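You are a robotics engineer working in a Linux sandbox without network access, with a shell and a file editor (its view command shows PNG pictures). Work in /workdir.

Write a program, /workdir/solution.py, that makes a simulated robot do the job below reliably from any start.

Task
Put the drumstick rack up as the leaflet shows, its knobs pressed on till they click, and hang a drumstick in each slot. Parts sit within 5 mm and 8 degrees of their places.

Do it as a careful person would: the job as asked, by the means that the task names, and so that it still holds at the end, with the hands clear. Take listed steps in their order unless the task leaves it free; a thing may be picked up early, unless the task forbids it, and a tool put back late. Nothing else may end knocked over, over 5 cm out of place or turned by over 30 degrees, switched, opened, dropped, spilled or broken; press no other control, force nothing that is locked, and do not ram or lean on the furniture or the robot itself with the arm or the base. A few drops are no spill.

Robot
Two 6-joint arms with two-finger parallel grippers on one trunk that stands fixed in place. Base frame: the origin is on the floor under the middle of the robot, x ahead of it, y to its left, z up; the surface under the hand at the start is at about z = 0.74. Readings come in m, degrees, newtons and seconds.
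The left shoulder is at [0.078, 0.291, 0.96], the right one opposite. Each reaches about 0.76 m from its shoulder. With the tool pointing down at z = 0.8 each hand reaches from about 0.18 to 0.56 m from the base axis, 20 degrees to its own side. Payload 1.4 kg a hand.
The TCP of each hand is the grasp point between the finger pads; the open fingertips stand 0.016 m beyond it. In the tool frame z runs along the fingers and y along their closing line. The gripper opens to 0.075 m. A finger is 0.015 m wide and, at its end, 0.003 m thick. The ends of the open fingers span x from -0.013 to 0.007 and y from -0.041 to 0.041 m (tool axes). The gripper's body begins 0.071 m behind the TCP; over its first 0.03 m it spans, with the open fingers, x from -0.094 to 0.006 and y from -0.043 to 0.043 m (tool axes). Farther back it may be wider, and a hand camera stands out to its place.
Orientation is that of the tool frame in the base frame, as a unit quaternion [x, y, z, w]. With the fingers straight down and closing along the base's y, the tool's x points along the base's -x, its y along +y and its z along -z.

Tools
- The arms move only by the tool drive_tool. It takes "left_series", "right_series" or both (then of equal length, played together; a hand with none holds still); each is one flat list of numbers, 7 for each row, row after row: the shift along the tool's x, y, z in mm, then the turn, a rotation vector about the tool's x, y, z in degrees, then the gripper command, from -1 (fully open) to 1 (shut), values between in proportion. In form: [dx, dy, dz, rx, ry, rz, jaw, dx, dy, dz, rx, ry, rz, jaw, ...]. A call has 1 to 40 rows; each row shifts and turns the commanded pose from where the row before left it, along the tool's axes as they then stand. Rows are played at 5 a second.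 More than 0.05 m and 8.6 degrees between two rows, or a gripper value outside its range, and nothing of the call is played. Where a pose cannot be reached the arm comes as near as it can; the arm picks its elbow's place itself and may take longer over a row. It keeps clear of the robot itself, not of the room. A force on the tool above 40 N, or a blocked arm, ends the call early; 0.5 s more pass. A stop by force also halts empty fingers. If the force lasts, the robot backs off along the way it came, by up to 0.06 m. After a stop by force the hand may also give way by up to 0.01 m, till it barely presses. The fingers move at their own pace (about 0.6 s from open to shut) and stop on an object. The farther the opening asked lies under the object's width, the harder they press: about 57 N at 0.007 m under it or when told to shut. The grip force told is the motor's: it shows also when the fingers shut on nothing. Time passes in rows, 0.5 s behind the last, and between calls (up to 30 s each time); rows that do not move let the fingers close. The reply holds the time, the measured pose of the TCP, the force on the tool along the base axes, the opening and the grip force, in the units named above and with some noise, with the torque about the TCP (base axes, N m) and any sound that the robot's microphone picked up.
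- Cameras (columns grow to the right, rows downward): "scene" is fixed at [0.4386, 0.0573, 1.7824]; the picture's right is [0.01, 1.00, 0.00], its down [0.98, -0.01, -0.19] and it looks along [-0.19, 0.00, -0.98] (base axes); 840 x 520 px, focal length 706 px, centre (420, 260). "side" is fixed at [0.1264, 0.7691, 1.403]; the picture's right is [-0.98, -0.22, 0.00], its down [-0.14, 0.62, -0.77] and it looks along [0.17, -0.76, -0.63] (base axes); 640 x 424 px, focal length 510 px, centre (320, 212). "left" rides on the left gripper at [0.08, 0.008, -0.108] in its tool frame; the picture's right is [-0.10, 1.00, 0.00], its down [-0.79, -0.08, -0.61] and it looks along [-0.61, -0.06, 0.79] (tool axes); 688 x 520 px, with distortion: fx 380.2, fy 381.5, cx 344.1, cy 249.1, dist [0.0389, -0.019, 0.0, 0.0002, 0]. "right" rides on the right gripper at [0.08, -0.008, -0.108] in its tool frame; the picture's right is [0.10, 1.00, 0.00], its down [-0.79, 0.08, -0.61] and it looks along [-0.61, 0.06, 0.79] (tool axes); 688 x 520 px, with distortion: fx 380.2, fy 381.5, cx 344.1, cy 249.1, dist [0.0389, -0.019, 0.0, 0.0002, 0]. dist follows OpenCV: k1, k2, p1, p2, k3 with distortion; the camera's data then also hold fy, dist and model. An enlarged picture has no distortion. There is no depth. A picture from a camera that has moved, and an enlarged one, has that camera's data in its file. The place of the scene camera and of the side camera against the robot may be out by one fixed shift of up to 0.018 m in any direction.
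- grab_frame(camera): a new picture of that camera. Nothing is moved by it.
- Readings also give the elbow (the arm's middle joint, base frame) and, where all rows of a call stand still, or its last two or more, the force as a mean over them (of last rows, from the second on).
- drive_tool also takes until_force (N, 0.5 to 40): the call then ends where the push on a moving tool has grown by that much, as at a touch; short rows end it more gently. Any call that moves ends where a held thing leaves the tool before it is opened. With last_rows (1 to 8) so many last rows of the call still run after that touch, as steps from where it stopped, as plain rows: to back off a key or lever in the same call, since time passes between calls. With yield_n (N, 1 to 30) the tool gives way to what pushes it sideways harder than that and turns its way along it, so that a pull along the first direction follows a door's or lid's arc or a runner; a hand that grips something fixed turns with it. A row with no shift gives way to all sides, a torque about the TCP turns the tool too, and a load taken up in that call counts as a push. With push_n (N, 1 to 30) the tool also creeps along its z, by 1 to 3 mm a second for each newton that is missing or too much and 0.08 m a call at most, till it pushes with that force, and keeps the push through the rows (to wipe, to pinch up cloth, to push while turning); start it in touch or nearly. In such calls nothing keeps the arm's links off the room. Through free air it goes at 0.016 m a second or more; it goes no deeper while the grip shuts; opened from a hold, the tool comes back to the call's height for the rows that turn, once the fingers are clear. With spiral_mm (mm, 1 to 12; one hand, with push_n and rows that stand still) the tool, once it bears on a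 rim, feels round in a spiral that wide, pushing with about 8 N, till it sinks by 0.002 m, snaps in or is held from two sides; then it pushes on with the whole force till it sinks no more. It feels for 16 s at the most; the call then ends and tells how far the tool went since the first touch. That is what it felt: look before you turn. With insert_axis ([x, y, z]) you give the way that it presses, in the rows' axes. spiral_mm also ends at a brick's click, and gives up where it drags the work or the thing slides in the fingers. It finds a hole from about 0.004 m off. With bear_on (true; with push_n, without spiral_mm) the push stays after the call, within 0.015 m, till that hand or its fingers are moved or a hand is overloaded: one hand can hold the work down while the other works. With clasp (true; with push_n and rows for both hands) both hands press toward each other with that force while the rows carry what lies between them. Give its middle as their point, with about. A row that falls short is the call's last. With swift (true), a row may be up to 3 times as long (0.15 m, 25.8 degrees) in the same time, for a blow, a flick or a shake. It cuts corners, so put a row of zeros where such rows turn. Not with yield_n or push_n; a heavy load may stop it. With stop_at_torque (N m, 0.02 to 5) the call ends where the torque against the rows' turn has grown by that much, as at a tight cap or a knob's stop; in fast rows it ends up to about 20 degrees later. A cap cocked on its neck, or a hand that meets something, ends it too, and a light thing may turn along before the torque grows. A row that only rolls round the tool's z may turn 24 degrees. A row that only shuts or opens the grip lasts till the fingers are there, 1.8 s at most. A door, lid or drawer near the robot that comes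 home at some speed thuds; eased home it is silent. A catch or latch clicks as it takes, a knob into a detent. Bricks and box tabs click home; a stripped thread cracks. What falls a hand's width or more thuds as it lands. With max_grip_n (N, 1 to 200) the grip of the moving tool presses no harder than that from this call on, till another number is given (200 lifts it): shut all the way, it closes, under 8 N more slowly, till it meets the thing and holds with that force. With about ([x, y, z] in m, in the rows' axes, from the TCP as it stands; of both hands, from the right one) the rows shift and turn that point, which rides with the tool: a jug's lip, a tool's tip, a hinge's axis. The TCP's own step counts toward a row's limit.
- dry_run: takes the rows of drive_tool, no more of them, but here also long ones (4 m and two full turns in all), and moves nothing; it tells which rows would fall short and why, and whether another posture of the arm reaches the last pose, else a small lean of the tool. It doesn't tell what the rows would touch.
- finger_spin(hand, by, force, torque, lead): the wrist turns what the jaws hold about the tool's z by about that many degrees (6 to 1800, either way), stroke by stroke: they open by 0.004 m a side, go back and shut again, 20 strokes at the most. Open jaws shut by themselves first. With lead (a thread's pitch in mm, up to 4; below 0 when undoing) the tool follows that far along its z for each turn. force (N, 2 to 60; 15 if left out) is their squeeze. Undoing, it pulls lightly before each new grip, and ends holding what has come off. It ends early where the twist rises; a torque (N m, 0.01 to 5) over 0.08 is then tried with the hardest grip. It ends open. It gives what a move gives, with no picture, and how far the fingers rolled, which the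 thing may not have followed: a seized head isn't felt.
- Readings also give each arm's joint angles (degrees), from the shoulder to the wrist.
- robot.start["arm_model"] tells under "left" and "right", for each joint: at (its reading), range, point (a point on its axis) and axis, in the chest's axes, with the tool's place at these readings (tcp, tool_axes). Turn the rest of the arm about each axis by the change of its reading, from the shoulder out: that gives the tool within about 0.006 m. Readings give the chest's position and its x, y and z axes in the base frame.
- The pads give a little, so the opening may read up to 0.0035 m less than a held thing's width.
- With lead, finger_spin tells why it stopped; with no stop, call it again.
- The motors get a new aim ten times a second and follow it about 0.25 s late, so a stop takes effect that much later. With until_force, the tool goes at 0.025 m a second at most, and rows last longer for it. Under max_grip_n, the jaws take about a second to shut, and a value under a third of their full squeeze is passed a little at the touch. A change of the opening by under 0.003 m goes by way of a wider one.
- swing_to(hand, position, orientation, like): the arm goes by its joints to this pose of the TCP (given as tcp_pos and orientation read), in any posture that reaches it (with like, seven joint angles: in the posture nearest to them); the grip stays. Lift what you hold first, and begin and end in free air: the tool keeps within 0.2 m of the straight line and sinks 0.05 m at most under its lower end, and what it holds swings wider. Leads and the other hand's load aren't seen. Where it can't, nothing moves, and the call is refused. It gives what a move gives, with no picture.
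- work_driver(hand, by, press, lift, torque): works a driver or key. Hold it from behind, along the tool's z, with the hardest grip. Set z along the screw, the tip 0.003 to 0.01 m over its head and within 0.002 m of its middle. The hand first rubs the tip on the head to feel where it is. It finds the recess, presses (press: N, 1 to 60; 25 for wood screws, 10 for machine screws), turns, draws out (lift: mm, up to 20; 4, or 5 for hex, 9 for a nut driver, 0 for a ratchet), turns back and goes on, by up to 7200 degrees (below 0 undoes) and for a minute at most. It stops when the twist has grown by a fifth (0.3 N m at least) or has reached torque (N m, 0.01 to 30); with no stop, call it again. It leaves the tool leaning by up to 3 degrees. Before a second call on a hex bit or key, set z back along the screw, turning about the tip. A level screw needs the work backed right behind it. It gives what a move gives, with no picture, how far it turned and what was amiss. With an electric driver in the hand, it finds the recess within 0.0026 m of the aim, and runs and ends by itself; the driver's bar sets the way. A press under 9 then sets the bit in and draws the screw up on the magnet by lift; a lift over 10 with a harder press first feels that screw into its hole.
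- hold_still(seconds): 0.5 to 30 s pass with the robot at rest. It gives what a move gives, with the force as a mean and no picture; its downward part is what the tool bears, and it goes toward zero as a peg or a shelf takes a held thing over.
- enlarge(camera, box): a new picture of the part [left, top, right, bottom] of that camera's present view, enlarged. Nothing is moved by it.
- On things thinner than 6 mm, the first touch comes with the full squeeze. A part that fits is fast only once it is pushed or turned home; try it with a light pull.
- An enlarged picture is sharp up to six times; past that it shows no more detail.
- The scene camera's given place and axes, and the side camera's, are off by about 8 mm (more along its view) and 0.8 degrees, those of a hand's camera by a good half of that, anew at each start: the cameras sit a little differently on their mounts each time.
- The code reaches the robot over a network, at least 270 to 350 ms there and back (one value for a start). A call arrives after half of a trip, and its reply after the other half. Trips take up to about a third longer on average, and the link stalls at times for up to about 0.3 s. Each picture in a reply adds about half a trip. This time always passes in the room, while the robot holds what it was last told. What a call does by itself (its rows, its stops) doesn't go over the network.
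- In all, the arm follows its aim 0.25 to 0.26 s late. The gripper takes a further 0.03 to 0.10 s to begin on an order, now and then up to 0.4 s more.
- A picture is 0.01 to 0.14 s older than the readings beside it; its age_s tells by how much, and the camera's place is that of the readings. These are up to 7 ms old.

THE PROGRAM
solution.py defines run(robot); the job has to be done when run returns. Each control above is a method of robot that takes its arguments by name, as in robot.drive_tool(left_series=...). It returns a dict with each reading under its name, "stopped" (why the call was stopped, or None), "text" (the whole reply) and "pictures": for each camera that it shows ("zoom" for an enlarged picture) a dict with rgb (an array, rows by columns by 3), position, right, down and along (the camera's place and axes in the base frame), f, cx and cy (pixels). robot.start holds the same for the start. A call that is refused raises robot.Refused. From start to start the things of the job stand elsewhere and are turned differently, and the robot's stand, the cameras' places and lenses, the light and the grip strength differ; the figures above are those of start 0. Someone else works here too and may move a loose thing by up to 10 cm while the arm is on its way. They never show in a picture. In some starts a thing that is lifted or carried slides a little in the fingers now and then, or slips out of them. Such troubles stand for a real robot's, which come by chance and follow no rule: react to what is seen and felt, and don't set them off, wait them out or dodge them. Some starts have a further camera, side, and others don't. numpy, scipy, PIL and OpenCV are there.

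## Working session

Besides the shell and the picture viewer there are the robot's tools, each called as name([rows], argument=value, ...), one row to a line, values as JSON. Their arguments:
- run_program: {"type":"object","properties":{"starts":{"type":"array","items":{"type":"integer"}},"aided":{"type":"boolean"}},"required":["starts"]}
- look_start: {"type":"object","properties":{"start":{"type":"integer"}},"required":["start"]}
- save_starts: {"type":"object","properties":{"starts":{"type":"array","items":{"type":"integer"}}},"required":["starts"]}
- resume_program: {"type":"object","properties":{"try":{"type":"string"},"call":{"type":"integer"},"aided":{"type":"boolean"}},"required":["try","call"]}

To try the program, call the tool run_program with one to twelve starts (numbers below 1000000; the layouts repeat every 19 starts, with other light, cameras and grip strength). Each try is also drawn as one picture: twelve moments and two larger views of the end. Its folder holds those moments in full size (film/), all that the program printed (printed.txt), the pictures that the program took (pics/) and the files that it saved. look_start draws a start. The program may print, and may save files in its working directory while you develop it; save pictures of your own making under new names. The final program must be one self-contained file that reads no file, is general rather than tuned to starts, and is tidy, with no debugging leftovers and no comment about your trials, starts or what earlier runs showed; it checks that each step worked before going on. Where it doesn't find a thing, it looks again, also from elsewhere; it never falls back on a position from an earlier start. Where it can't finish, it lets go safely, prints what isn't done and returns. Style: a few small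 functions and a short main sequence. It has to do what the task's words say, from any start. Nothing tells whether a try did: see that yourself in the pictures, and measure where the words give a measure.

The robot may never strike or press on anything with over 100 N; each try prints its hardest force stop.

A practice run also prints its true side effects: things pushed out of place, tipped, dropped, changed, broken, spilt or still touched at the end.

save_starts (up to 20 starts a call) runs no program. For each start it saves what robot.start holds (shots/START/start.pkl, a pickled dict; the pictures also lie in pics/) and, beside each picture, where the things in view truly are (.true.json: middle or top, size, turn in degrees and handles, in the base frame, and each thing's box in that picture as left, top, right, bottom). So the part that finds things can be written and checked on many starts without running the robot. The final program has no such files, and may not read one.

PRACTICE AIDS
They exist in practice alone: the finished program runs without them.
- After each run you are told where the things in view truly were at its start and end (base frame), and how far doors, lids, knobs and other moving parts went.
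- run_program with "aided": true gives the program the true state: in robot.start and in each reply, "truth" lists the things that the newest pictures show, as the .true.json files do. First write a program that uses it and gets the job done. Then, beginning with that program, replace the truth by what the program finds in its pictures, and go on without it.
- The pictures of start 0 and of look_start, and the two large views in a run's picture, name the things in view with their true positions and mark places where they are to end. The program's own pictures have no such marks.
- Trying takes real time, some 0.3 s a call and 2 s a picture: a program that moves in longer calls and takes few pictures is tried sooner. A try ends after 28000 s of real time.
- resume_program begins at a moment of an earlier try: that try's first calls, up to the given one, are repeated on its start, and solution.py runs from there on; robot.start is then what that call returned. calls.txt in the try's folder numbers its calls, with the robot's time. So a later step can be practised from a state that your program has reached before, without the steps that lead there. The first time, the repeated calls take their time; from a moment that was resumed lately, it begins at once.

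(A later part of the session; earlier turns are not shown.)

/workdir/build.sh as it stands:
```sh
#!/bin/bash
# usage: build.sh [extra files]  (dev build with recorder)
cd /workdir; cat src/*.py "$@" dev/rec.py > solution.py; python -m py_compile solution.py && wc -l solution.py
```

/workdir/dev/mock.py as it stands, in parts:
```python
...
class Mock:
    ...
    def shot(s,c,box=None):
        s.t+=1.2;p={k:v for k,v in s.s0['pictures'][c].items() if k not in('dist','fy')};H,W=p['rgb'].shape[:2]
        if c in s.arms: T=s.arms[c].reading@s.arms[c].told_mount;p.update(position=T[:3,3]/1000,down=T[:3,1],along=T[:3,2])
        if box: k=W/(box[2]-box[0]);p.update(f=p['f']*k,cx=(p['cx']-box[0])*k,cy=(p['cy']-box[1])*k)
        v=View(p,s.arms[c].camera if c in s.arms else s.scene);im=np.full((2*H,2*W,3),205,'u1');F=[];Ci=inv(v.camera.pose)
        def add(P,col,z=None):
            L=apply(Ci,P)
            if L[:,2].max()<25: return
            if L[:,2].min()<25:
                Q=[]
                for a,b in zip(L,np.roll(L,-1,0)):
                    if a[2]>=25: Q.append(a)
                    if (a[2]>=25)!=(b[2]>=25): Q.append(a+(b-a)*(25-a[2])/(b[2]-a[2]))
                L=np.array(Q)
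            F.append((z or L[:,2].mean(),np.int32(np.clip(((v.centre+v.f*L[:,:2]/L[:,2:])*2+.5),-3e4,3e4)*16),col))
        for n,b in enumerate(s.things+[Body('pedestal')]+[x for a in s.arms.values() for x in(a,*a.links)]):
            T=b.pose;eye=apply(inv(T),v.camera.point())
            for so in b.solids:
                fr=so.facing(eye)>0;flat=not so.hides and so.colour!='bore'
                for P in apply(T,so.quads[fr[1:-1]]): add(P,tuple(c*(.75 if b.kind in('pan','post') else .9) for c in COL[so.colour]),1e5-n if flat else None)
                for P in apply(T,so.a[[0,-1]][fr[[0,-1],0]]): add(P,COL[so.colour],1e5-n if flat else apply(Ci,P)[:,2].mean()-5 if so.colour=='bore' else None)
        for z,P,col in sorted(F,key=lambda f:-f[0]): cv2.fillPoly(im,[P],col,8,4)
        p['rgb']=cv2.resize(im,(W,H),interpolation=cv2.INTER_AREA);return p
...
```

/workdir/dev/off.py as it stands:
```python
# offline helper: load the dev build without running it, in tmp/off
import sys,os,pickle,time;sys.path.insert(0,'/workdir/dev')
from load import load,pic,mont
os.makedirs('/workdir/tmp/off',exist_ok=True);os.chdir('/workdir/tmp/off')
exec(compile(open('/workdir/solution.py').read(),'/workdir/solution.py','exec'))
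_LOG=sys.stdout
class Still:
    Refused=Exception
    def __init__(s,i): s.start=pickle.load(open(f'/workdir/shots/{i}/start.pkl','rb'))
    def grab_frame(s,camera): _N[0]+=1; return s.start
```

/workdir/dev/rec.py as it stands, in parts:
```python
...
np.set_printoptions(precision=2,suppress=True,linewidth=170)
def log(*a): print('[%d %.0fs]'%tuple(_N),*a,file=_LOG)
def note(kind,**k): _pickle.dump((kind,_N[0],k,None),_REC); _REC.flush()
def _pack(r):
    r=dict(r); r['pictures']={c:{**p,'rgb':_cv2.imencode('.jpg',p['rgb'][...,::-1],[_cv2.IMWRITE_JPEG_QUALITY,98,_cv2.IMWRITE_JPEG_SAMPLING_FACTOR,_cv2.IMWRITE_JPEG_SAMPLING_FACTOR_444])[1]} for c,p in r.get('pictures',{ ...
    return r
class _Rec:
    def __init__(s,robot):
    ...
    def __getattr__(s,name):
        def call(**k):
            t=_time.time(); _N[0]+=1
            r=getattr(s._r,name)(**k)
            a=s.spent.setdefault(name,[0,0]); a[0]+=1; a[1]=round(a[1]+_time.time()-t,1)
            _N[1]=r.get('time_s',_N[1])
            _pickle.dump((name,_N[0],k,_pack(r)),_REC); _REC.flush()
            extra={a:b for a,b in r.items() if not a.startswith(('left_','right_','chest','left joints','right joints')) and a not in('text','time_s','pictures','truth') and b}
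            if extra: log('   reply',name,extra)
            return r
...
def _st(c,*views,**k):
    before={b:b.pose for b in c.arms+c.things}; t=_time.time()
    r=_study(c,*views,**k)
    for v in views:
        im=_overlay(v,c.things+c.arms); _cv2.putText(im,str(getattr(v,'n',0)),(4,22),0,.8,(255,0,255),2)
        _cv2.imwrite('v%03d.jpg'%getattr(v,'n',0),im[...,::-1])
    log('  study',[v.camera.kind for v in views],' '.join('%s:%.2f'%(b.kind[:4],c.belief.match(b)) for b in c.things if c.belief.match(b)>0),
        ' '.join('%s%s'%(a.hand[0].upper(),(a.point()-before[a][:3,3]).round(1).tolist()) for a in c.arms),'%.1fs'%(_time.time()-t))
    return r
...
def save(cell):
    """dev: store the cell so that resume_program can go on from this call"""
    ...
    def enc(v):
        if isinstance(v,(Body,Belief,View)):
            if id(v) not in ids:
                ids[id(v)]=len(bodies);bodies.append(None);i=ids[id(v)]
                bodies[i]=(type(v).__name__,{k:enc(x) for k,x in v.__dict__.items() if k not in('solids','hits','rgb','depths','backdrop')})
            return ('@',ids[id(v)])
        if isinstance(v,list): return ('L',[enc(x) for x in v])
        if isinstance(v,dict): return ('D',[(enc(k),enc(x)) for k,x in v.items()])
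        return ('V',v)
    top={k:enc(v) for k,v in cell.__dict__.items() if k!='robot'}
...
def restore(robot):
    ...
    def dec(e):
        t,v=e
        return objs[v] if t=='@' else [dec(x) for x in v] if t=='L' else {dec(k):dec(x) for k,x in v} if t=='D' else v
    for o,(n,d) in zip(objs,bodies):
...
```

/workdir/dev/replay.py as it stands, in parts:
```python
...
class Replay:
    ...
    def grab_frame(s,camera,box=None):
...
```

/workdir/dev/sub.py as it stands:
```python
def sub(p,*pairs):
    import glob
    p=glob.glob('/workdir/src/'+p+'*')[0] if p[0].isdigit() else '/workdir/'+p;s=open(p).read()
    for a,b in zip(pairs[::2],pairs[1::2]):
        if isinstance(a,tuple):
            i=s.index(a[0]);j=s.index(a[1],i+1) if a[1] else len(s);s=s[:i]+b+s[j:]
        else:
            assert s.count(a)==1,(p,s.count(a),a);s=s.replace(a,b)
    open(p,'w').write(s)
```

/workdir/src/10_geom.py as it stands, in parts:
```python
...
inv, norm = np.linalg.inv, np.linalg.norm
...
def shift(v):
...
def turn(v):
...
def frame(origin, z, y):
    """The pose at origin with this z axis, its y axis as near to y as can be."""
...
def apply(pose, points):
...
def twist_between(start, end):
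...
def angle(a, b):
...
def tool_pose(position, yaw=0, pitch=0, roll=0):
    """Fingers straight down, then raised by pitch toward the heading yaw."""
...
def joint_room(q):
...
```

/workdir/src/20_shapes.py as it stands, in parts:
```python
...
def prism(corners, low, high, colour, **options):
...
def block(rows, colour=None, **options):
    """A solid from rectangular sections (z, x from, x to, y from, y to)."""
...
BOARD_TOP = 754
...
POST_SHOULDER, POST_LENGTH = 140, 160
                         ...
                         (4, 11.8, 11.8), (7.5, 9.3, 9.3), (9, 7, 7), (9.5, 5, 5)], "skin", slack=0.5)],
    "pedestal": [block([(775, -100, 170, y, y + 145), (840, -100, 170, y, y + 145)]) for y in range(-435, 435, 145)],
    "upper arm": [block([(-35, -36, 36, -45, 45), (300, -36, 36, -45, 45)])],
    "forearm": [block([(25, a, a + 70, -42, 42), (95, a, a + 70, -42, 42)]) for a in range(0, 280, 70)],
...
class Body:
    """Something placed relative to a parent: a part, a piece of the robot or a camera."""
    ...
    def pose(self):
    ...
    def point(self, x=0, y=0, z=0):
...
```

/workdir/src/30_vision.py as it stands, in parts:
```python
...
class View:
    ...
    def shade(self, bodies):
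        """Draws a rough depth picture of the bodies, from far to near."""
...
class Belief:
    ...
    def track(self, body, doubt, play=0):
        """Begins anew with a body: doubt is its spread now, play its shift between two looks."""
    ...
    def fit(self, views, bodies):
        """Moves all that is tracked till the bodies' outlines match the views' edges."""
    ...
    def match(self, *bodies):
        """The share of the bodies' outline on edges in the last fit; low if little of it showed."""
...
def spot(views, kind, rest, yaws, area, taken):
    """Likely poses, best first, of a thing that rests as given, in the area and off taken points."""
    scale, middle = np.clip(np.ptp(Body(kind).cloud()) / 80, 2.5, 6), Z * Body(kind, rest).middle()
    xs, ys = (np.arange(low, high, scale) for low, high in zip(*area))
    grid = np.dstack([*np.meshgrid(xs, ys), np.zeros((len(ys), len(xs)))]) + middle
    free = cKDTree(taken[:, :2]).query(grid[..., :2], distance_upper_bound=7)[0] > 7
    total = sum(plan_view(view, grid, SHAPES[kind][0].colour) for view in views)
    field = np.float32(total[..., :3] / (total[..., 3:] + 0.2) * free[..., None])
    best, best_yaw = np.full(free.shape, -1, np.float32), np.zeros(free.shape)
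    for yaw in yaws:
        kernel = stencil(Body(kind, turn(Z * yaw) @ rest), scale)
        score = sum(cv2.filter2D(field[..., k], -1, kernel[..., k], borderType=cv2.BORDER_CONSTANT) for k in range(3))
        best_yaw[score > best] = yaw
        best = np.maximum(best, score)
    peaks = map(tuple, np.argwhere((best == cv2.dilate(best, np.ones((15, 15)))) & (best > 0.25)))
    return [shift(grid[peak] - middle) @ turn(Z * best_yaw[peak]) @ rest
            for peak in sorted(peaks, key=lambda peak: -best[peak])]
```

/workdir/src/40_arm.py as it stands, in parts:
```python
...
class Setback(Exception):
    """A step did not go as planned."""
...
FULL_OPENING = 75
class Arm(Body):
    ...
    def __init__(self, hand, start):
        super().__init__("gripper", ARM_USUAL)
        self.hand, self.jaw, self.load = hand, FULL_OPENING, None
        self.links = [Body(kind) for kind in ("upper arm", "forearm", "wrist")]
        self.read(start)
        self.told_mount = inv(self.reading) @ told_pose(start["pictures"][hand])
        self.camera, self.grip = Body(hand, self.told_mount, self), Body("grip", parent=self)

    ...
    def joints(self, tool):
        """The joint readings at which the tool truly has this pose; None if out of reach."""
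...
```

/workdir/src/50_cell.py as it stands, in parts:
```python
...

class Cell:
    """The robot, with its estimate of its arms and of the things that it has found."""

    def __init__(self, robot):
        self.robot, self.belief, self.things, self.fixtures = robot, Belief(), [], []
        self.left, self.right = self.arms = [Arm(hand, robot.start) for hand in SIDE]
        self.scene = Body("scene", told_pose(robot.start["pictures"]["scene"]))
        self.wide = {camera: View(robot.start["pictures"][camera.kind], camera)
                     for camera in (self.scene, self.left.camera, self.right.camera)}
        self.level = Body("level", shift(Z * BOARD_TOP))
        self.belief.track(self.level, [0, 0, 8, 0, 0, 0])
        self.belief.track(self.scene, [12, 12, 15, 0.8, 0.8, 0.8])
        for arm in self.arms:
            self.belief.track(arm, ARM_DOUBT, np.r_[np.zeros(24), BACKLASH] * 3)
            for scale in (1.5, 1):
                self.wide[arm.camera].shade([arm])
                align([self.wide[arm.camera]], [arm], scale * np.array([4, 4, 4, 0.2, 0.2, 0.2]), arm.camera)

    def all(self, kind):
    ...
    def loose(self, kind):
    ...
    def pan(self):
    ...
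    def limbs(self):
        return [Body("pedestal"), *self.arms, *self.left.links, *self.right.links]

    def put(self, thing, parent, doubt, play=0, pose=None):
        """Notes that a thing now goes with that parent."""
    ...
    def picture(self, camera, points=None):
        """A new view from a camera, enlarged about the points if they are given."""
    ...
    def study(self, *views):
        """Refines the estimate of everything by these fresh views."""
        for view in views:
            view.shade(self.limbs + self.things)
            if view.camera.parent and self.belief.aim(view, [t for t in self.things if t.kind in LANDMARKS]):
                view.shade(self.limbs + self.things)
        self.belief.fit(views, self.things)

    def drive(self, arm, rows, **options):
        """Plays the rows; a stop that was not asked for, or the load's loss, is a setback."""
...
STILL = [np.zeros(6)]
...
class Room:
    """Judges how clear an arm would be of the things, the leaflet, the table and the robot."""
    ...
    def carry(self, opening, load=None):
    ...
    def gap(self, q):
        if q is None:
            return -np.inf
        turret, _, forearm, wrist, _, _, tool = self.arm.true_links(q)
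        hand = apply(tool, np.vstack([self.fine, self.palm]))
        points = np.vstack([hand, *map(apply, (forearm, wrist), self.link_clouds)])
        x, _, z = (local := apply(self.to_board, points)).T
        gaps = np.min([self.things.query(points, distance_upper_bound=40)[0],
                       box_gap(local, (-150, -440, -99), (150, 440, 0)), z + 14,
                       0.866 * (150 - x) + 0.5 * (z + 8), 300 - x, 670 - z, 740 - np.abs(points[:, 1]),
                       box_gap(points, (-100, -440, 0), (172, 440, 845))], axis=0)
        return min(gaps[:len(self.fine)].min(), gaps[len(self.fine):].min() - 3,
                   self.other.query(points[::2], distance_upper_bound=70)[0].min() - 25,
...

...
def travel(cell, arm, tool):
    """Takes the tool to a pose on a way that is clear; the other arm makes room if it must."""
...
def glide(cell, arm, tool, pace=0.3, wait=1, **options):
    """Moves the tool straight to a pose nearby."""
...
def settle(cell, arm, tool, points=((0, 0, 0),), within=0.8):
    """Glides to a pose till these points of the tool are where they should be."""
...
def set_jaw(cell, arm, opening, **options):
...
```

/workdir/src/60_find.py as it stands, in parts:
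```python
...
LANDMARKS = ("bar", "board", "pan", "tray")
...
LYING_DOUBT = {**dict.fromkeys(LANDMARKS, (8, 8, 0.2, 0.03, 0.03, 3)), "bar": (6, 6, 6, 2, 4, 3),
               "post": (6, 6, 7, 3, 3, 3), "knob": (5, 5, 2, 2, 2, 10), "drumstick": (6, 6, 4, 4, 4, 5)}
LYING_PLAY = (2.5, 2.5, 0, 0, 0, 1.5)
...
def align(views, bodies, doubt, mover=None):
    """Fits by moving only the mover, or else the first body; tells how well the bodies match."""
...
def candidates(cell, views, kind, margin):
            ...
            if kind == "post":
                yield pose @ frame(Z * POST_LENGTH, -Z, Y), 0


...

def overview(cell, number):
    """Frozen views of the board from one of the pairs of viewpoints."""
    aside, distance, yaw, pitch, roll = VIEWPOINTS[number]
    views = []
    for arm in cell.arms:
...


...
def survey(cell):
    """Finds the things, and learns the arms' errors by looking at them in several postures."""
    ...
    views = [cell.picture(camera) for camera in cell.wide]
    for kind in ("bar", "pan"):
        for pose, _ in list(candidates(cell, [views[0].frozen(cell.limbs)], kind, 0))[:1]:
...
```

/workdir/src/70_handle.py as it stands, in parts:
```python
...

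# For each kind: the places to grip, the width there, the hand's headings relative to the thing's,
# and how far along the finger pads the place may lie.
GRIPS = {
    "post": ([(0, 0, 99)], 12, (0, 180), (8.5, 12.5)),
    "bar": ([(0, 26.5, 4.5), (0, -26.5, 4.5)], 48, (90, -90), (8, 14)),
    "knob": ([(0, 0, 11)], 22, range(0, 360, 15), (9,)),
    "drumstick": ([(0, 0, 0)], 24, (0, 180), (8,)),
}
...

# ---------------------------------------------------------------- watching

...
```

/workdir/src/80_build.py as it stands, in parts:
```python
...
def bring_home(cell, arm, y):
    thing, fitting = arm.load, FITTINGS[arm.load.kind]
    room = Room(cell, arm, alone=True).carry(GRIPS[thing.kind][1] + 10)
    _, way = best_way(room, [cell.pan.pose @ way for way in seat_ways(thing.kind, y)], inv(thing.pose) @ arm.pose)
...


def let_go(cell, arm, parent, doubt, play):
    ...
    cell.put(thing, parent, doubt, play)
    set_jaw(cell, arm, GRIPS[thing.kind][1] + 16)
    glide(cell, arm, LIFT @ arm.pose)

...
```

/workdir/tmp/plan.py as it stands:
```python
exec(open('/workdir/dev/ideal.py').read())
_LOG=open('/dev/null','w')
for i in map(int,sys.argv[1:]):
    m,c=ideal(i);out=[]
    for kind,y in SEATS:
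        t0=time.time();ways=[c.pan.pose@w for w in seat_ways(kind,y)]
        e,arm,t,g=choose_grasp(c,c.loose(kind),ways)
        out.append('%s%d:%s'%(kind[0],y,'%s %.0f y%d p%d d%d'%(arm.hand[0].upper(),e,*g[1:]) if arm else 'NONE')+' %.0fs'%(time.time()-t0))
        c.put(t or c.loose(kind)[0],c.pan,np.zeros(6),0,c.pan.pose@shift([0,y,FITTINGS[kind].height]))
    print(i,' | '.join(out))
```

View /workdir/tmp/a.png

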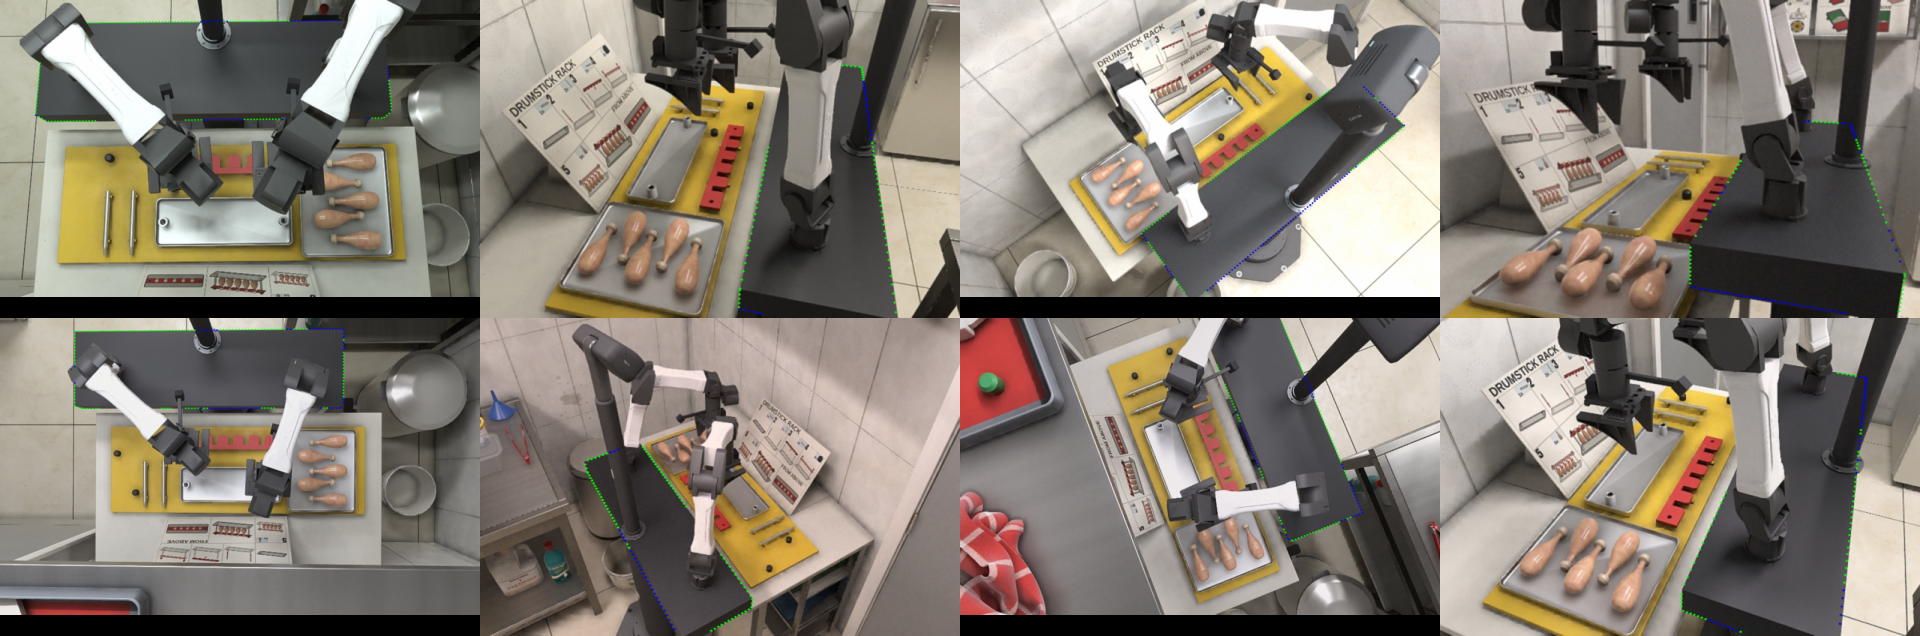

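```bash
cd /workdir; python - <<'E'
import sys;sys.path.insert(0,'/workdir/dev')
from sub import sub
sub('20',('    "pedestal":','    "upper arm"'),'''    "post holder": [block([(z - 3, 0, 16, -11, 11), (z + 3, 0, 16, -11, 11)]) for z in (15, 125)],
    "bar holder": [block([(-8, -31, 31, y - 4, y + 4), (6, -31, 31, y - 4, y + 4)]) for y in (-80, 80)],
    "pedestal": [prism([(-80, -433), (162.5, -433), (162.5, 433), (-80, 433)], 795, 857, "black", slack=2, hides=False)]
    + [block([(795, -80, 162, y, y + 144), (857, -80, 162, y, y + 144)]) for y in range(-432, 432, 144)],
''')
sub('50','''        self.level = Body("level", shift(Z * BOARD_TOP))''','''        self.level, self.pedestal = Body("level", shift(Z * BOARD_TOP)), Body("pedestal")''',
'[Body("pedestal"), *self.arms','[self.pedestal, *self.arms',
'self.belief.fit(views, self.things)','self.belief.fit(views, self.things + [self.pedestal])',
'(-100, -440, 0), (172, 440, 845)','(-80, -433, 0), (162, 433, 857)',
'gaps[len(self.fine):].min() - 3','gaps[len(self.fine):].min() - 4')
sub('60','frame(Z * POST_LENGTH, -Z, Y), 0','frame(Z * POST_LENGTH, -Z, -Y), 0','"knob": (5, 5, 2, 2, 2, 10)','"knob": (5, 5, 1.5, 0.5, 0.5, 10)',
'''        overview(cell, number)
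''','''        overview(cell, number)
    cell.fixtures = [Body(thing.kind + " holder", thing.pose) for thing in cell.all("post") + cell.all("bar")]
''')
sub('70',('# For each kind: the places','# ---------------------------------------------------------------- watching'),'''# The place on the thing and its width there, how much wider the fingers open, the hand's turn
# relative to the thing as it lies, and how far toward the fingertips the place lies.
Grasp = collections.namedtuple("Grasp", "place width spare yaw pitch roll depth")


def liking(grasp):
    return (1 - abs(grasp.pitch) / 200) * (1 - abs(grasp.roll) / 80) * 8 / grasp.depth


def grasps(*choices):
    return list(itertools.starmap(Grasp, itertools.product(*choices)))


PITCHES = (-38, -30, -24, -18, -13, -10, -7.5, -5, 0, 6, 12, 20, 28, 37, 46)
GRASPS = {
    "post": grasps([Z * 99, Z * 90], [12], [16], (0, 180), PITCHES, [0], (8.5, 12.5)),
    "bar": grasps([(-11, 26.5, 4.5), (-11, -26.5, 4.5)], [35], [13], (0, 180), PITCHES, [0], (8, 13))
    + grasps([(0, 26.5, 4.5), (0, -26.5, 4.5)], [48], [13], (90, -90), PITCHES, [0], (9, 13)),
    "knob": grasps([Z * 11], [22], [14], range(0, 360, 15), PITCHES, [0], [9]),
    "drumstick": grasps([Z * 2], [24], [9], (0, 180), PITCHES, (0, -10, 10, -20, 20), [8]),
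}
LIFT = shift(Z * 45)


def grasp_pose(thing, grasp):
    _, across, up = thing.pose[:3, :3].T
    if abs(up[2]) < 0.7:
        across, up = np.cross(Z, up), Z - up[2] * up
    return (frame(thing.point(*grasp.place), up * np.sign(up[2]), across) @ turn(X * grasp.roll)
            @ tool_pose(0, grasp.yaw, grasp.pitch) @ shift(-Z * grasp.depth))


def ease(room, tools, least):
    """How comfortably the tool can take all these poses; zero if no more than the least asked."""
    postures, worst = [], 12
    for tool in tools:
        postures.append(room.arm.joints(tool))
        if postures[-1] is None or (worst := min(worst, joint_room(postures[-1]) - 2)) <= least:
            return 0
    for q in postures:
        if (worst := min(worst, 4 * room.gap(q))) <= least:
            return 0
    return worst


def best_way(room, ways, hold, least=0):
    """The easiest of some ways of the held thing, with its ease."""
    best = 0, None
    for way in ways:
        best = max(best, (ease(room, way @ hold, max(best[0], least)), way), key=lambda entry: entry[0])
    return best


def choose_grasp(cell, things, ways):
    """The ease, arm, thing and grasp with which best to pick one of the things up and take it on a way."""
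    best = 0, None, None, None
    for thing, arm in itertools.product(things, cell.arms):
        room = Room(cell, arm, [thing], alone=True)
        for grasp in sorted(GRASPS[thing.kind], key=liking, reverse=True):
            tool, least = grasp_pose(thing, grasp), best[0] / liking(grasp)
            if picking := ease(room.carry(grasp.width + grasp.spare), [tool, LIFT @ tool], least):
                if placing := best_way(room, ways, inv(thing.pose) @ tool, least)[0]:
                    best = min(picking, placing) * liking(grasp), arm, thing, grasp
    log("grasp", best[0], best[1] and (best[1].hand, best[2].kind, best[2].point()), best[3])
    return best


def confirm(cell, thing, *views):
    cell.study(*views)
    if cell.belief.match(thing) < 0.35:
        raise Setback(f"the {thing.kind} is not where it should be")


def pick(cell, arm, thing, grasp):
    """Grips a thing and lifts it, looking at it on the way in and in the fingers."""
    arm.jaw, arm.grasp = grasp.width + grasp.spare, grasp
    travel(cell, arm, LIFT @ grasp_pose(thing, grasp))
    confirm(cell, thing, cell.picture(arm.camera))
    glide(cell, arm, shift(Z * 24) @ grasp_pose(thing, grasp))
    confirm(cell, thing, cell.picture(arm.camera))
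    settle(cell, arm, grasp_pose(thing, grasp), within=1)
    log("at grasp", twist_between(arm.pose, grasp_pose(thing, grasp)), arm.force)
    set_jaw(cell, arm, 0)
    log("opening", arm.opening, arm.force)
    if not -5 < arm.opening - grasp.width < 2:
        raise Setback(f"the fingers missed the {thing.kind}")
    arm.load = thing
    cell.put(arm.grip, arm, (1.5, 0.6, 1.5, 1.5, 5, 1.5), (2, 0.2, 2, 0.5, 4, 0.5), arm.pose @ shift(Z * grasp.depth))
    cell.put(thing, arm.grip, np.zeros(6), pose=arm.pose @ inv(grasp_pose(thing, grasp)) @ thing.pose)
    glide(cell, arm, LIFT @ arm.pose, pace=0.2)
    confirm(cell, thing, cell.picture(arm.camera))


''')
sub('80','carry(GRIPS[thing.kind][1] + 10)','carry(arm.grasp.width + arm.grasp.spare)','GRIPS[thing.kind][1] + 16','arm.grasp.width + arm.grasp.spare')
sub('40','self.hand, self.jaw, self.load = hand, FULL_OPENING, None','self.hand, self.jaw, self.load, self.grasp = hand, FULL_OPENING, None, None')
sub('dev/rec.py',"            if extra: log(","            if r.get('truth'): _TRUTH[_N[0]]=r['truth']\n            if extra: log(",
"def log(","_TRUTH={}\n_MID={'post':(80,'rack post'),'bar':(4.5,'slotted bar'),'knob':(10,'post knob'),'drumstick':(-53.6,'chicken drumstick'),'pan':(17,'drip pan')}\ndef log(",
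"    return r\nCell.study=","""    T=[t for v in views for t in _TRUTH.get(getattr(v,'n',0),[])];o=[]
    for b in c.things:
        if b.kind in _MID and c.belief.match(b)>0:
            E=[(b.point(0,0,_MID[b.kind][0])-np.array(t['centre'])*1000,t) for t in T if t['name']==_MID[b.kind][1]]
            if E:
                e,t=min(E,key=lambda e:norm(e[0]))
                if 2.5<norm(e)<30 or b.parent.kind=='grip': o.append('%s%s'%(b.kind[:4],e.round(1).tolist())+(' yaw %s tilt %s (est %.0f)'%(t['yaw'],t.get('tilt'),angle(b.axis,Z)) if b.parent is not c.level else ''))
    for a in c.arms:
        if a.load: o.append('GRIP %s'%twist_between(shift(Z*a.grasp.depth),a.grip.state).round(1).tolist())
    if o: log('     err',*o)
    return r
Cell.study=""",
"        return ('V',v)","        if isinstance(v,Grasp): return ('G',tuple(v))\n        return ('V',v)",
"return objs[v] if t=='@' else","return objs[v] if t=='@' else Grasp(*v) if t=='G' else")
E
./build.sh tmp/main3.py
sed -i "s/y%d p%d d%d'%(arm.hand\[0\].upper(),e,\*g\[1:\])/w%d y%d p%d r%d'%(arm.hand[0].upper(),e,g[1],*g[3:6])/" tmp/plan.py
python tmp/plan.py 0 1 2 & python tmp/plan.py 12 16 8; wait; python dev/replay.py 008_start16 | cut -c1-250 | tail -1;python dev/replay.py 008_start0 19| cut -c1-450 | tail -1
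```

```text
1330 solution.py
0 p150:R 11 w12 y0 p-5 r0 0s | p-150:R 9 w12 y0 p-10 r0 0s | b0:L 10 w48 y-90 p20 r0 1s | k-150:R 11 w22 y15 p0 r0 2s | k150:L 10 w22 y255 p12 r0 1s | d-106:L 10 w24 y0 p-10 r-10 3s | d-53:L 7 w24 y0 p-30 r10 2s | d0:L 7 w24 y0 p0 r0 1s | d53:L 7 w24 y0 p-5 r0 1s | d106:L 2 w24 y0 p-5 r-20 1s
1 p150:R 11 w12 y0 p-5 r0 1s | p-150:R 7 w12 y0 p-10 r0 0s | b0:L 12 w35 y0 p6 r0 0s | k-150:R 10 w22 y0 p-5 r0 1s | k150:L 3 w22 y30 p-13 r0 1s | d-106:L 7 w24 y0 p-30 r10 3s | d-53:L 5 w24 y0 p-24 r0 2s | d0:L 3 w24 y0 p-30 r0 2s | d53:L 1 w24 y0 p-18 r-10 1s | d106:NONE 1s
2 p150:R 11 w12 y0 p-5 r0 1s | p-150:R 10 w12 y0 p-7 r0 0s | b0:L 10 w48 y90 p-18 r0 0s | k-150:R 10 w22 y75 p20 r0 4s | k150:L 10 w22 y270 p12 r0 2s | d-106:L 12 w24 y0 p-7 r0 3s | d-53:L 8 w24 y0 p-18 r10 2s | d0:L 6 w24 y0 p-5 r0 1s | d53:L 5 w24 y0 p-24 r0 1s | d106:L 3 w24 y0 p-7 r20 1s
12 p150:R 11 w12 y0 p-5 r0 1s | p-150:R 11 w12 y0 p-10 r0 0s | b0:L 10 w48 y-90 p20 r0 0s | k-150:R 10 w22 y0 p-7 r0 3s | k150:R 6 w22 y90 p46 r0 2s | d-106:L 11 w24 y0 p-7 r0 2s | d-53:L 8 w24 y0 p-18 r10 2s | d0:L 7 w24 y0 p-5 r0 2s | d53:L 6 w24 y0 p-5 r10 1s | d106:NONE 1s
16 p150:R 11 w12 y0 p-5 r0 1s | p-150:R 11 w12 y0 p-10 r0 0s | b0:L 12 w35 y0 p6 r0 0s | k-150:R 10 w22 y0 p12 r0 3s | k150:L 10 w22 y240 p20 r0 1s | d-106:L 12 w24 y0 p-7 r0 2s | d-53:L 8 w24 y0 p-13 r10 2s | d0:L 7 w24 y0 p-5 r0 3s | d53:L 6 w24 y0 p-5 r10 1s | d106:L 4 w24 y0 p-7 r20 1s
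8 p150:R 11 w12 y0 p-5 r0 1s | p-150:R 11 w12 y0 p-10 r0 1s | b0:L 12 w35 y0 p6 r0 0s | k-150:R 10 w22 y90 p12 r0 5s | k150:L 5 w22 y255 p46 r0 2s | d-106:L 6 w24 y0 p-30 r10 3s | d-53:L 5 w24 y0 p-24 r0 2s | d0:L 4 w24 y0 p-30 r0 2s | d53:L 3 w24 y180 p28 r20 1s | d106:L 1 w24 y0 p-18 r-10 1s
[('bar', 267.6, 124.4, 754.5), ('pan', 413.7, 123.4, 745.4), ('tray', 354.1, 433.2, 745.4)]
[('bar', 274.2, 18.9, 762.6), ('boar', 369.7, 38.7, 754.3), ('pan', 419.6, 18.8, 754.3), ('tray', 368.8, 329.3, 754.2), ('post', 340.3, -276.1, 771.1), ('post', 340.1, -211.6, 770.6), ('knob', 332.1, -110.9, 754.1), ('knob', 252.0, -279.9, 753.1), ('drum', 327.2, 362.7, 773.0), ('drum', 408.7, 362.4, 772.6), ('drum', 275.4, 295.2, 769.9), ('drum', 373.8, 295.0, 770.4), ('drum', 466.1, 294.7, 770.3)]
```

```bash
cd /workdir; python - <<'E'
import sys;sys.path.insert(0,'/workdir/dev')
from sub import sub
sub('20',('        """Points on the rings and caps','        if self.hides:'),'''        """Points on the surface, for judging clearances; sparse on the robot's bulky parts."""
        gap = 3.5 if self.colour else 16
        rings = np.vstack([np.linspace(a, b, int(np.abs(b - a).max() / gap) + 2) for a, b in itertools.pairwise(self.a)])
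        lines = [*zip(rings.reshape(-1, 3), np.roll(rings, 1, axis=1).reshape(-1, 3))]
''','(z + 3, 0, 16, -11, 11)])','(z + 3, 0, 16, -11, 11)], "yellow")','(6, -31, 31, y - 4, y + 4)])','(6, -31, 31, y - 4, y + 4)], "yellow")')
sub('70','4 * room.gap(q))','4 * (room.gap(q) - 1))')
E
./build.sh tmp/main3.py
python tmp/plan.py 0 1  & python dev/replay.py 008_start16 | cut -c1-250; wait; python tmp/mont.py tmp/b.png 3 600 tmp/off/v00{3,4,5}.jpg
```

```text
1331 solution.py
[5 7s]   study ['scene'] bar:0.98 pan:0.72 L[0.0, 0.0, 0.0] R[0.0, 0.0, 0.0] 0.2s
[5 7s]      err bar[-12.7, 6.7, -17.0] pan[-10.5, 4.0, -8.6]
[5 7s]   study ['scene', 'left', 'right'] bar:0.87 pan:0.90 L[-6.0, 1.7, -3.7] R[-12.1, 3.9, 12.5] 1.0s
[5 7s]      err bar[-6.8, 4.4, -7.1] pan[-6.3, 3.4, -8.6]
[5 7s] bar [(0.88, 268, 124, 754), (0.88, 268, 124, 754), (0.68, 268, 177, 755), (0.62, 268, 71, 754), (0.58, 268, 230, 755)]
[5 7s] board [(0.31, 324, 144, 745), (0.12, 332, -126, 745), (0.05, 326, 282, 745), (0.0, 20, 36, 745)]
[5 7s] pan [(0.94, 414, 123, 745), (0.94, 413, 124, 745), (0.45, 423, 375, 745), (0.35, 550, 168, 745), (0.27, 233, 130, 745)]
[5 7s] tray [(0.78, 354, 433, 745), (0.57, 494, 68, 746), (0.56, 426, 433, 745), (0.49, 495, 15, 745)]
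[5 7s] Traceback (most recent call last):
  File "/workdir/solution.py", line 1299, in run
    try: _run(r)
         ~~~~^^^
  File "/workdir/solution.py", line 1219, in run
    survey(cell)
    ~~~~~~^^^^^^
  File "/workdir/solution.py", line 977, in survey
    search(cell, views + overview(cell, 0), COUNTS)
                         ~~~~~~~~^^^^^^^^^
  File "/workdir/solution.py", line 952, in overview
    tool = arm.looking(cell.board.point(20, -s * aside), distance, s * yaw, pitch, s * roll)
                       ^^^^^^^^^^
  File "/workdir/solution.py", line 693, in board
    return self.all("board")[0]
           ~~~~~~~~~~~~~~~~~^^^
IndexError: list index out of range

EXC IndexError: list index out of range
[5 7s] real 10 s {'drive_tool': [2, 0.0], 'grab_frame': [3, 0.0]} cpu 7
[('bar', 267.6, 124.4, 754.5), ('pan', 413.7, 123.4, 745.4), ('tray', 354.1, 433.2, 745.4)]
0 p150:R 11 w12 y0 p-5 r0 1s | p-150:R 9 w12 y0 p-10 r0 1s | b0:L 10 w48 y-90 p20 r0 1s | k-150:R 11 w22 y15 p0 r0 5s | k150:L 7 w22 y270 p12 r0 5s | d-106:L 9 w24 y0 p-13 r-10 6s | d-53:L 3 w24 y0 p-18 r10 4s | d0:L 0 w24 y0 p-18 r-20 4s | d53:NONE 2s | d106:L 12 w24 y0 p-7 r0 0s
1 p150:R 11 w12 y0 p-5 r0 1s | p-150:R 6 w12 y0 p-5 r0 1s | b0:L 12 w35 y0 p6 r0 0s | k-150:R 9 w22 y0 p-5 r0 2s | k150:L 2 w22 y15 p-5 r0 1s | d-106:L 0 w24 y0 p-30 r10 6s | d-53:NONE 4s | d0:NONE 4s | d53:L 8 w24 y0 p-24 r0 2s | d106:NONE 2s
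```

View /workdir/tmp/b.png

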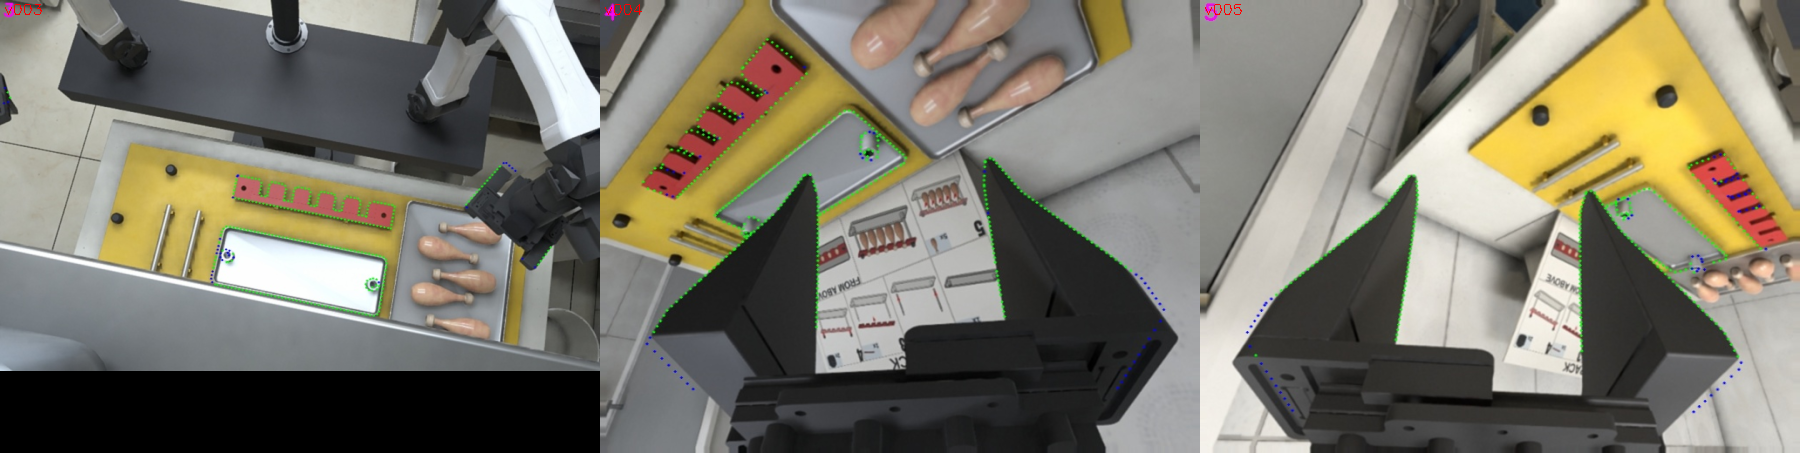

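```bash
cd /workdir; python - <<'E'
import sys;sys.path.insert(0,'/workdir/dev')
from sub import sub
sub('30','np.ones((15, 15))','np.ones((int(18 / scale) * 2 + 1,) * 2)')
sub('50','self.belief.track(self.scene, [12, 12, 15, 0.8, 0.8, 0.8])','self.belief.track(self.scene, SCENE_DOUBT)','class Cell:','SCENE_DOUBT = (13, 13, 18, 0.8, 0.8, 0.8)\n\n\nclass Cell:')
sub('60','''    for kind in ("bar", "pan"):''','''    views[0].shade(cell.limbs[1:])
    for _ in range(2):
        align(views[:1], [cell.pedestal], SCENE_DOUBT, cell.scene)
    for kind in ("bar", "pan"):''')
sub('dev/rec.py','c.things+c.arms)','c.things+[c.pedestal])')
E
cat > tmp/main4.py <<'E'


def run(robot):
    cell = Cell(robot)
    survey(cell)
    save(cell)
    arm = cell.left
    for n, forces in enumerate(((200, 30, 20, 12, 8, 5, 3, 2), (8, 5, 200))):
        thing = min(cell.loose("drumstick"), key=lambda t: t.point()[0])
        _, arm, thing, grasp = choose_grasp(cell, [thing], [np.array([shift(Z * 130) @ thing.pose])])
        arm.jaw, arm.grasp = grasp.width + grasp.spare, grasp
        travel(cell, arm, LIFT @ grasp_pose(thing, grasp))
        confirm(cell, thing, cell.picture(arm.camera))
        glide(cell, arm, shift(Z * 24) @ grasp_pose(thing, grasp))
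        confirm(cell, thing, cell.picture(arm.camera))
        settle(cell, arm, grasp_pose(thing, grasp), within=1)
        set_jaw(cell, arm, 0, max_grip_n=forces[0]); cell.drive(arm, STILL * 4)
        start, p0 = arm.pose, thing.point()
        def show(tag):
            r = robot.grab_frame(camera=arm.hand); r2 = robot.grab_frame(camera="scene")
            t = max((t for t in r["truth"] + r2["truth"] if "drumstick" in t["name"] and "leaf" not in t["name"]), key=lambda t: t["centre"][2])
            log("PIVOT", tag, arm.opening, "tilt", t["tilt"], "yaw", t["yaw"], "centre in tool", apply(inv(arm.pose), np.array(t["centre"]) * 1000))
        for a in (25, 50, 80):
            glide(cell, arm, shift(Z * 112 * np.sin(np.radians(a)) - thing.axis * 95 * (1 - np.cos(np.radians(a)))) @ start, pace=.25)
            if n: show(("arc", a))
        glide(cell, arm, shift(Z * 25) @ arm.pose, wait=3); show(forces[0])
        for f in forces[1:]:
            set_jaw(cell, arm, 0, max_grip_n=f); cell.drive(arm, STILL * 4); show(f)
        if n: break
        set_jaw(cell, arm, 0, max_grip_n=200); show("firm")
        travel(cell, arm, shift(cell.pan.point(0, 60, 150) - arm.point()) @ arm.pose)
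        set_jaw(cell, arm, 50); cell.things.remove(thing)
E
./build.sh tmp/main4.py; python dev/replay.py 008_start16 | cut -c1-250
```

```text
1347 solution.py
[5 7s]   study ['scene'] bar:0.97 pan:0.97 L[0.0, 0.0, 0.0] R[0.0, 0.0, 0.0] 0.1s
[5 7s]      err bar[-1.9, 0.2, -1.6]
[5 7s]   study ['scene', 'left', 'right'] bar:0.95 pan:0.95 L[-0.6, -1.3, 3.2] R[-0.3, 1.2, 5.8] 0.4s
[5 7s] bar [(0.97, 274, 120, 760), (0.92, 274, 120, 761), (0.7, 274, 173, 761), (0.68, 274, 67, 760), (0.59, 274, 226, 761)]
[5 7s] board [(0.63, 369, 141, 752), (0.31, 330, 140, 752), (0.08, 331, 36, 752), (0.07, 332, 192, 752)]
[5 7s] pan [(0.99, 419, 120, 752), (0.95, 419, 120, 752), (0.43, 425, 286, 752), (0.41, 428, 372, 752), (0.18, 282, 127, 752)]
[5 7s] tray [(0.82, 362, 430, 752), (0.62, 356, 201, 752), (0.59, 429, 430, 752), (0.43, 356, 63, 752)]
[6 7s] real 6 s {'drive_tool': [2, 0.0], 'grab_frame': [3, 0.0]} cpu 6
[('bar', 273.6, 120.1, 760.5), ('boar', 368.7, 140.5, 751.8), ('pan', 419.4, 120.2, 751.7), ('tray', 361.7, 430.0, 751.7)]
```

```bash
cd /workdir; python - <<'E'
import sys;sys.path.insert(0,'/workdir/dev')
from sub import sub
sub('60','match > (0.6 if kind in LANDMARKS else 0.45) and','match > 0.45 and')
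E
./build.sh tmp/main4.py; sed -i 's/r\["truth"\] + r2\["truth"\]/r.get("truth", []) + r2.get("truth", []) + [dict(name="drumstick", centre=[0, 0, 0], tilt=0, yaw=0)]/' tmp/main4.py; ./build.sh tmp/main4.py; sed -i "s/flat=not so.hides and so.colour!='bore'/flat=not so.hides and so.colour!='bore'/" dev/mock.py; python dev/mock.py 1; grep -v "study\|  err" tmp/off/log1.txt | cut -c1-200 | tail -22
```

```text
1347 solution.py
1347 solution.py
EXC Setback: a pose is out of reach
1 calls 62 sim s 109 [('bar', -145, 0, 8), ('post', -80, -230, 16), ('post', -80, -295, 16), ('knob', -125, -373, 0), ('knob', -190, -277, 0), ('drum', -144, 275, 17), ('drum', -98, 267, 158), ('drum', -46, 275, 17), ('drum', -11, 345, 17), ('drum', 46, 275, 17)]
[24 56s] MOCK near miss left 1.1
[31 67s] PIVOT 200 22.88653939687117 tilt 0 yaw 0 centre in tool [774.75 550.79 347.87]
[35 72s] PIVOT 30 22.88653939687117 tilt 0 yaw 0 centre in tool [774.75 550.79 347.87]
[39 77s] PIVOT 20 22.88653939687117 tilt 0 yaw 0 centre in tool [774.75 550.79 347.87]
[43 83s] PIVOT 12 22.88653939687117 tilt 0 yaw 0 centre in tool [774.75 550.79 347.87]
[47 88s] PIVOT 8 22.88653939687117 tilt 0 yaw 0 centre in tool [774.75 550.79 347.87]
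[51 93s] PIVOT 5 22.88653939687117 tilt 0 yaw 0 centre in tool [774.75 550.79 347.87]
[55 98s] PIVOT 3 22.88653939687117 tilt 0 yaw 0 centre in tool [774.75 550.79 347.87]
[59 103s] PIVOT 2 22.88653939687117 tilt 0 yaw 0 centre in tool [774.75 550.79 347.87]
[62 107s] PIVOT firm 22.88653939687117 tilt 0 yaw 0 centre in tool [774.75 550.79 347.87]
[62 107s] Traceback (most recent call last):
  File "/workdir/solution.py", line 1315, in run
    try: _run(r)
         ~~~~^^^
  File "/workdir/solution.py", line 1249, in run
    travel(cell, arm, shift(cell.pan.point(0, 60, 150) - arm.point()) @ arm.pose)
    ~~~~~~^^^^^^^^^^^^^^^^^^^^^^^^^^^^^^^^^^^^^^^^^^^^^^^^^^^^^^^^^^^^^^^^^^^^^^^
  File "/workdir/solution.py", line 853, in travel
    raise Setback("a pose is out of reach")
Setback: a pose is out of reach

[62 107s] real 22 s {'drive_tool': [33, 0.6], 'grab_frame': [29, 3.0]} cpu 22
```

```bash
cd /workdir; python - <<'E'
import sys;sys.path.insert(0,'/workdir/dev')
from sub import sub
sub('tmp/main4.py',('        set_jaw(cell, arm, 0, max_grip_n=200); show("firm")',None),'''        for a in (80, 50, 25, 0):
            glide(cell, arm, shift(Z * 112 * np.sin(np.radians(a)) - thing.axis * 95 * (1 - np.cos(np.radians(a)))) @ start, pace=.25)
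        set_jaw(cell, arm, 33); glide(cell, arm, LIFT @ arm.pose); show("laid back")
''','thing = min(cell.loose("drumstick"), key=lambda t: t.point()[0])','thing = sorted(cell.loose("drumstick"), key=lambda t: t.point()[0])[1 + 2 * n]')
E
./build.sh tmp/main4.py
```

```text
1347 solution.py
```

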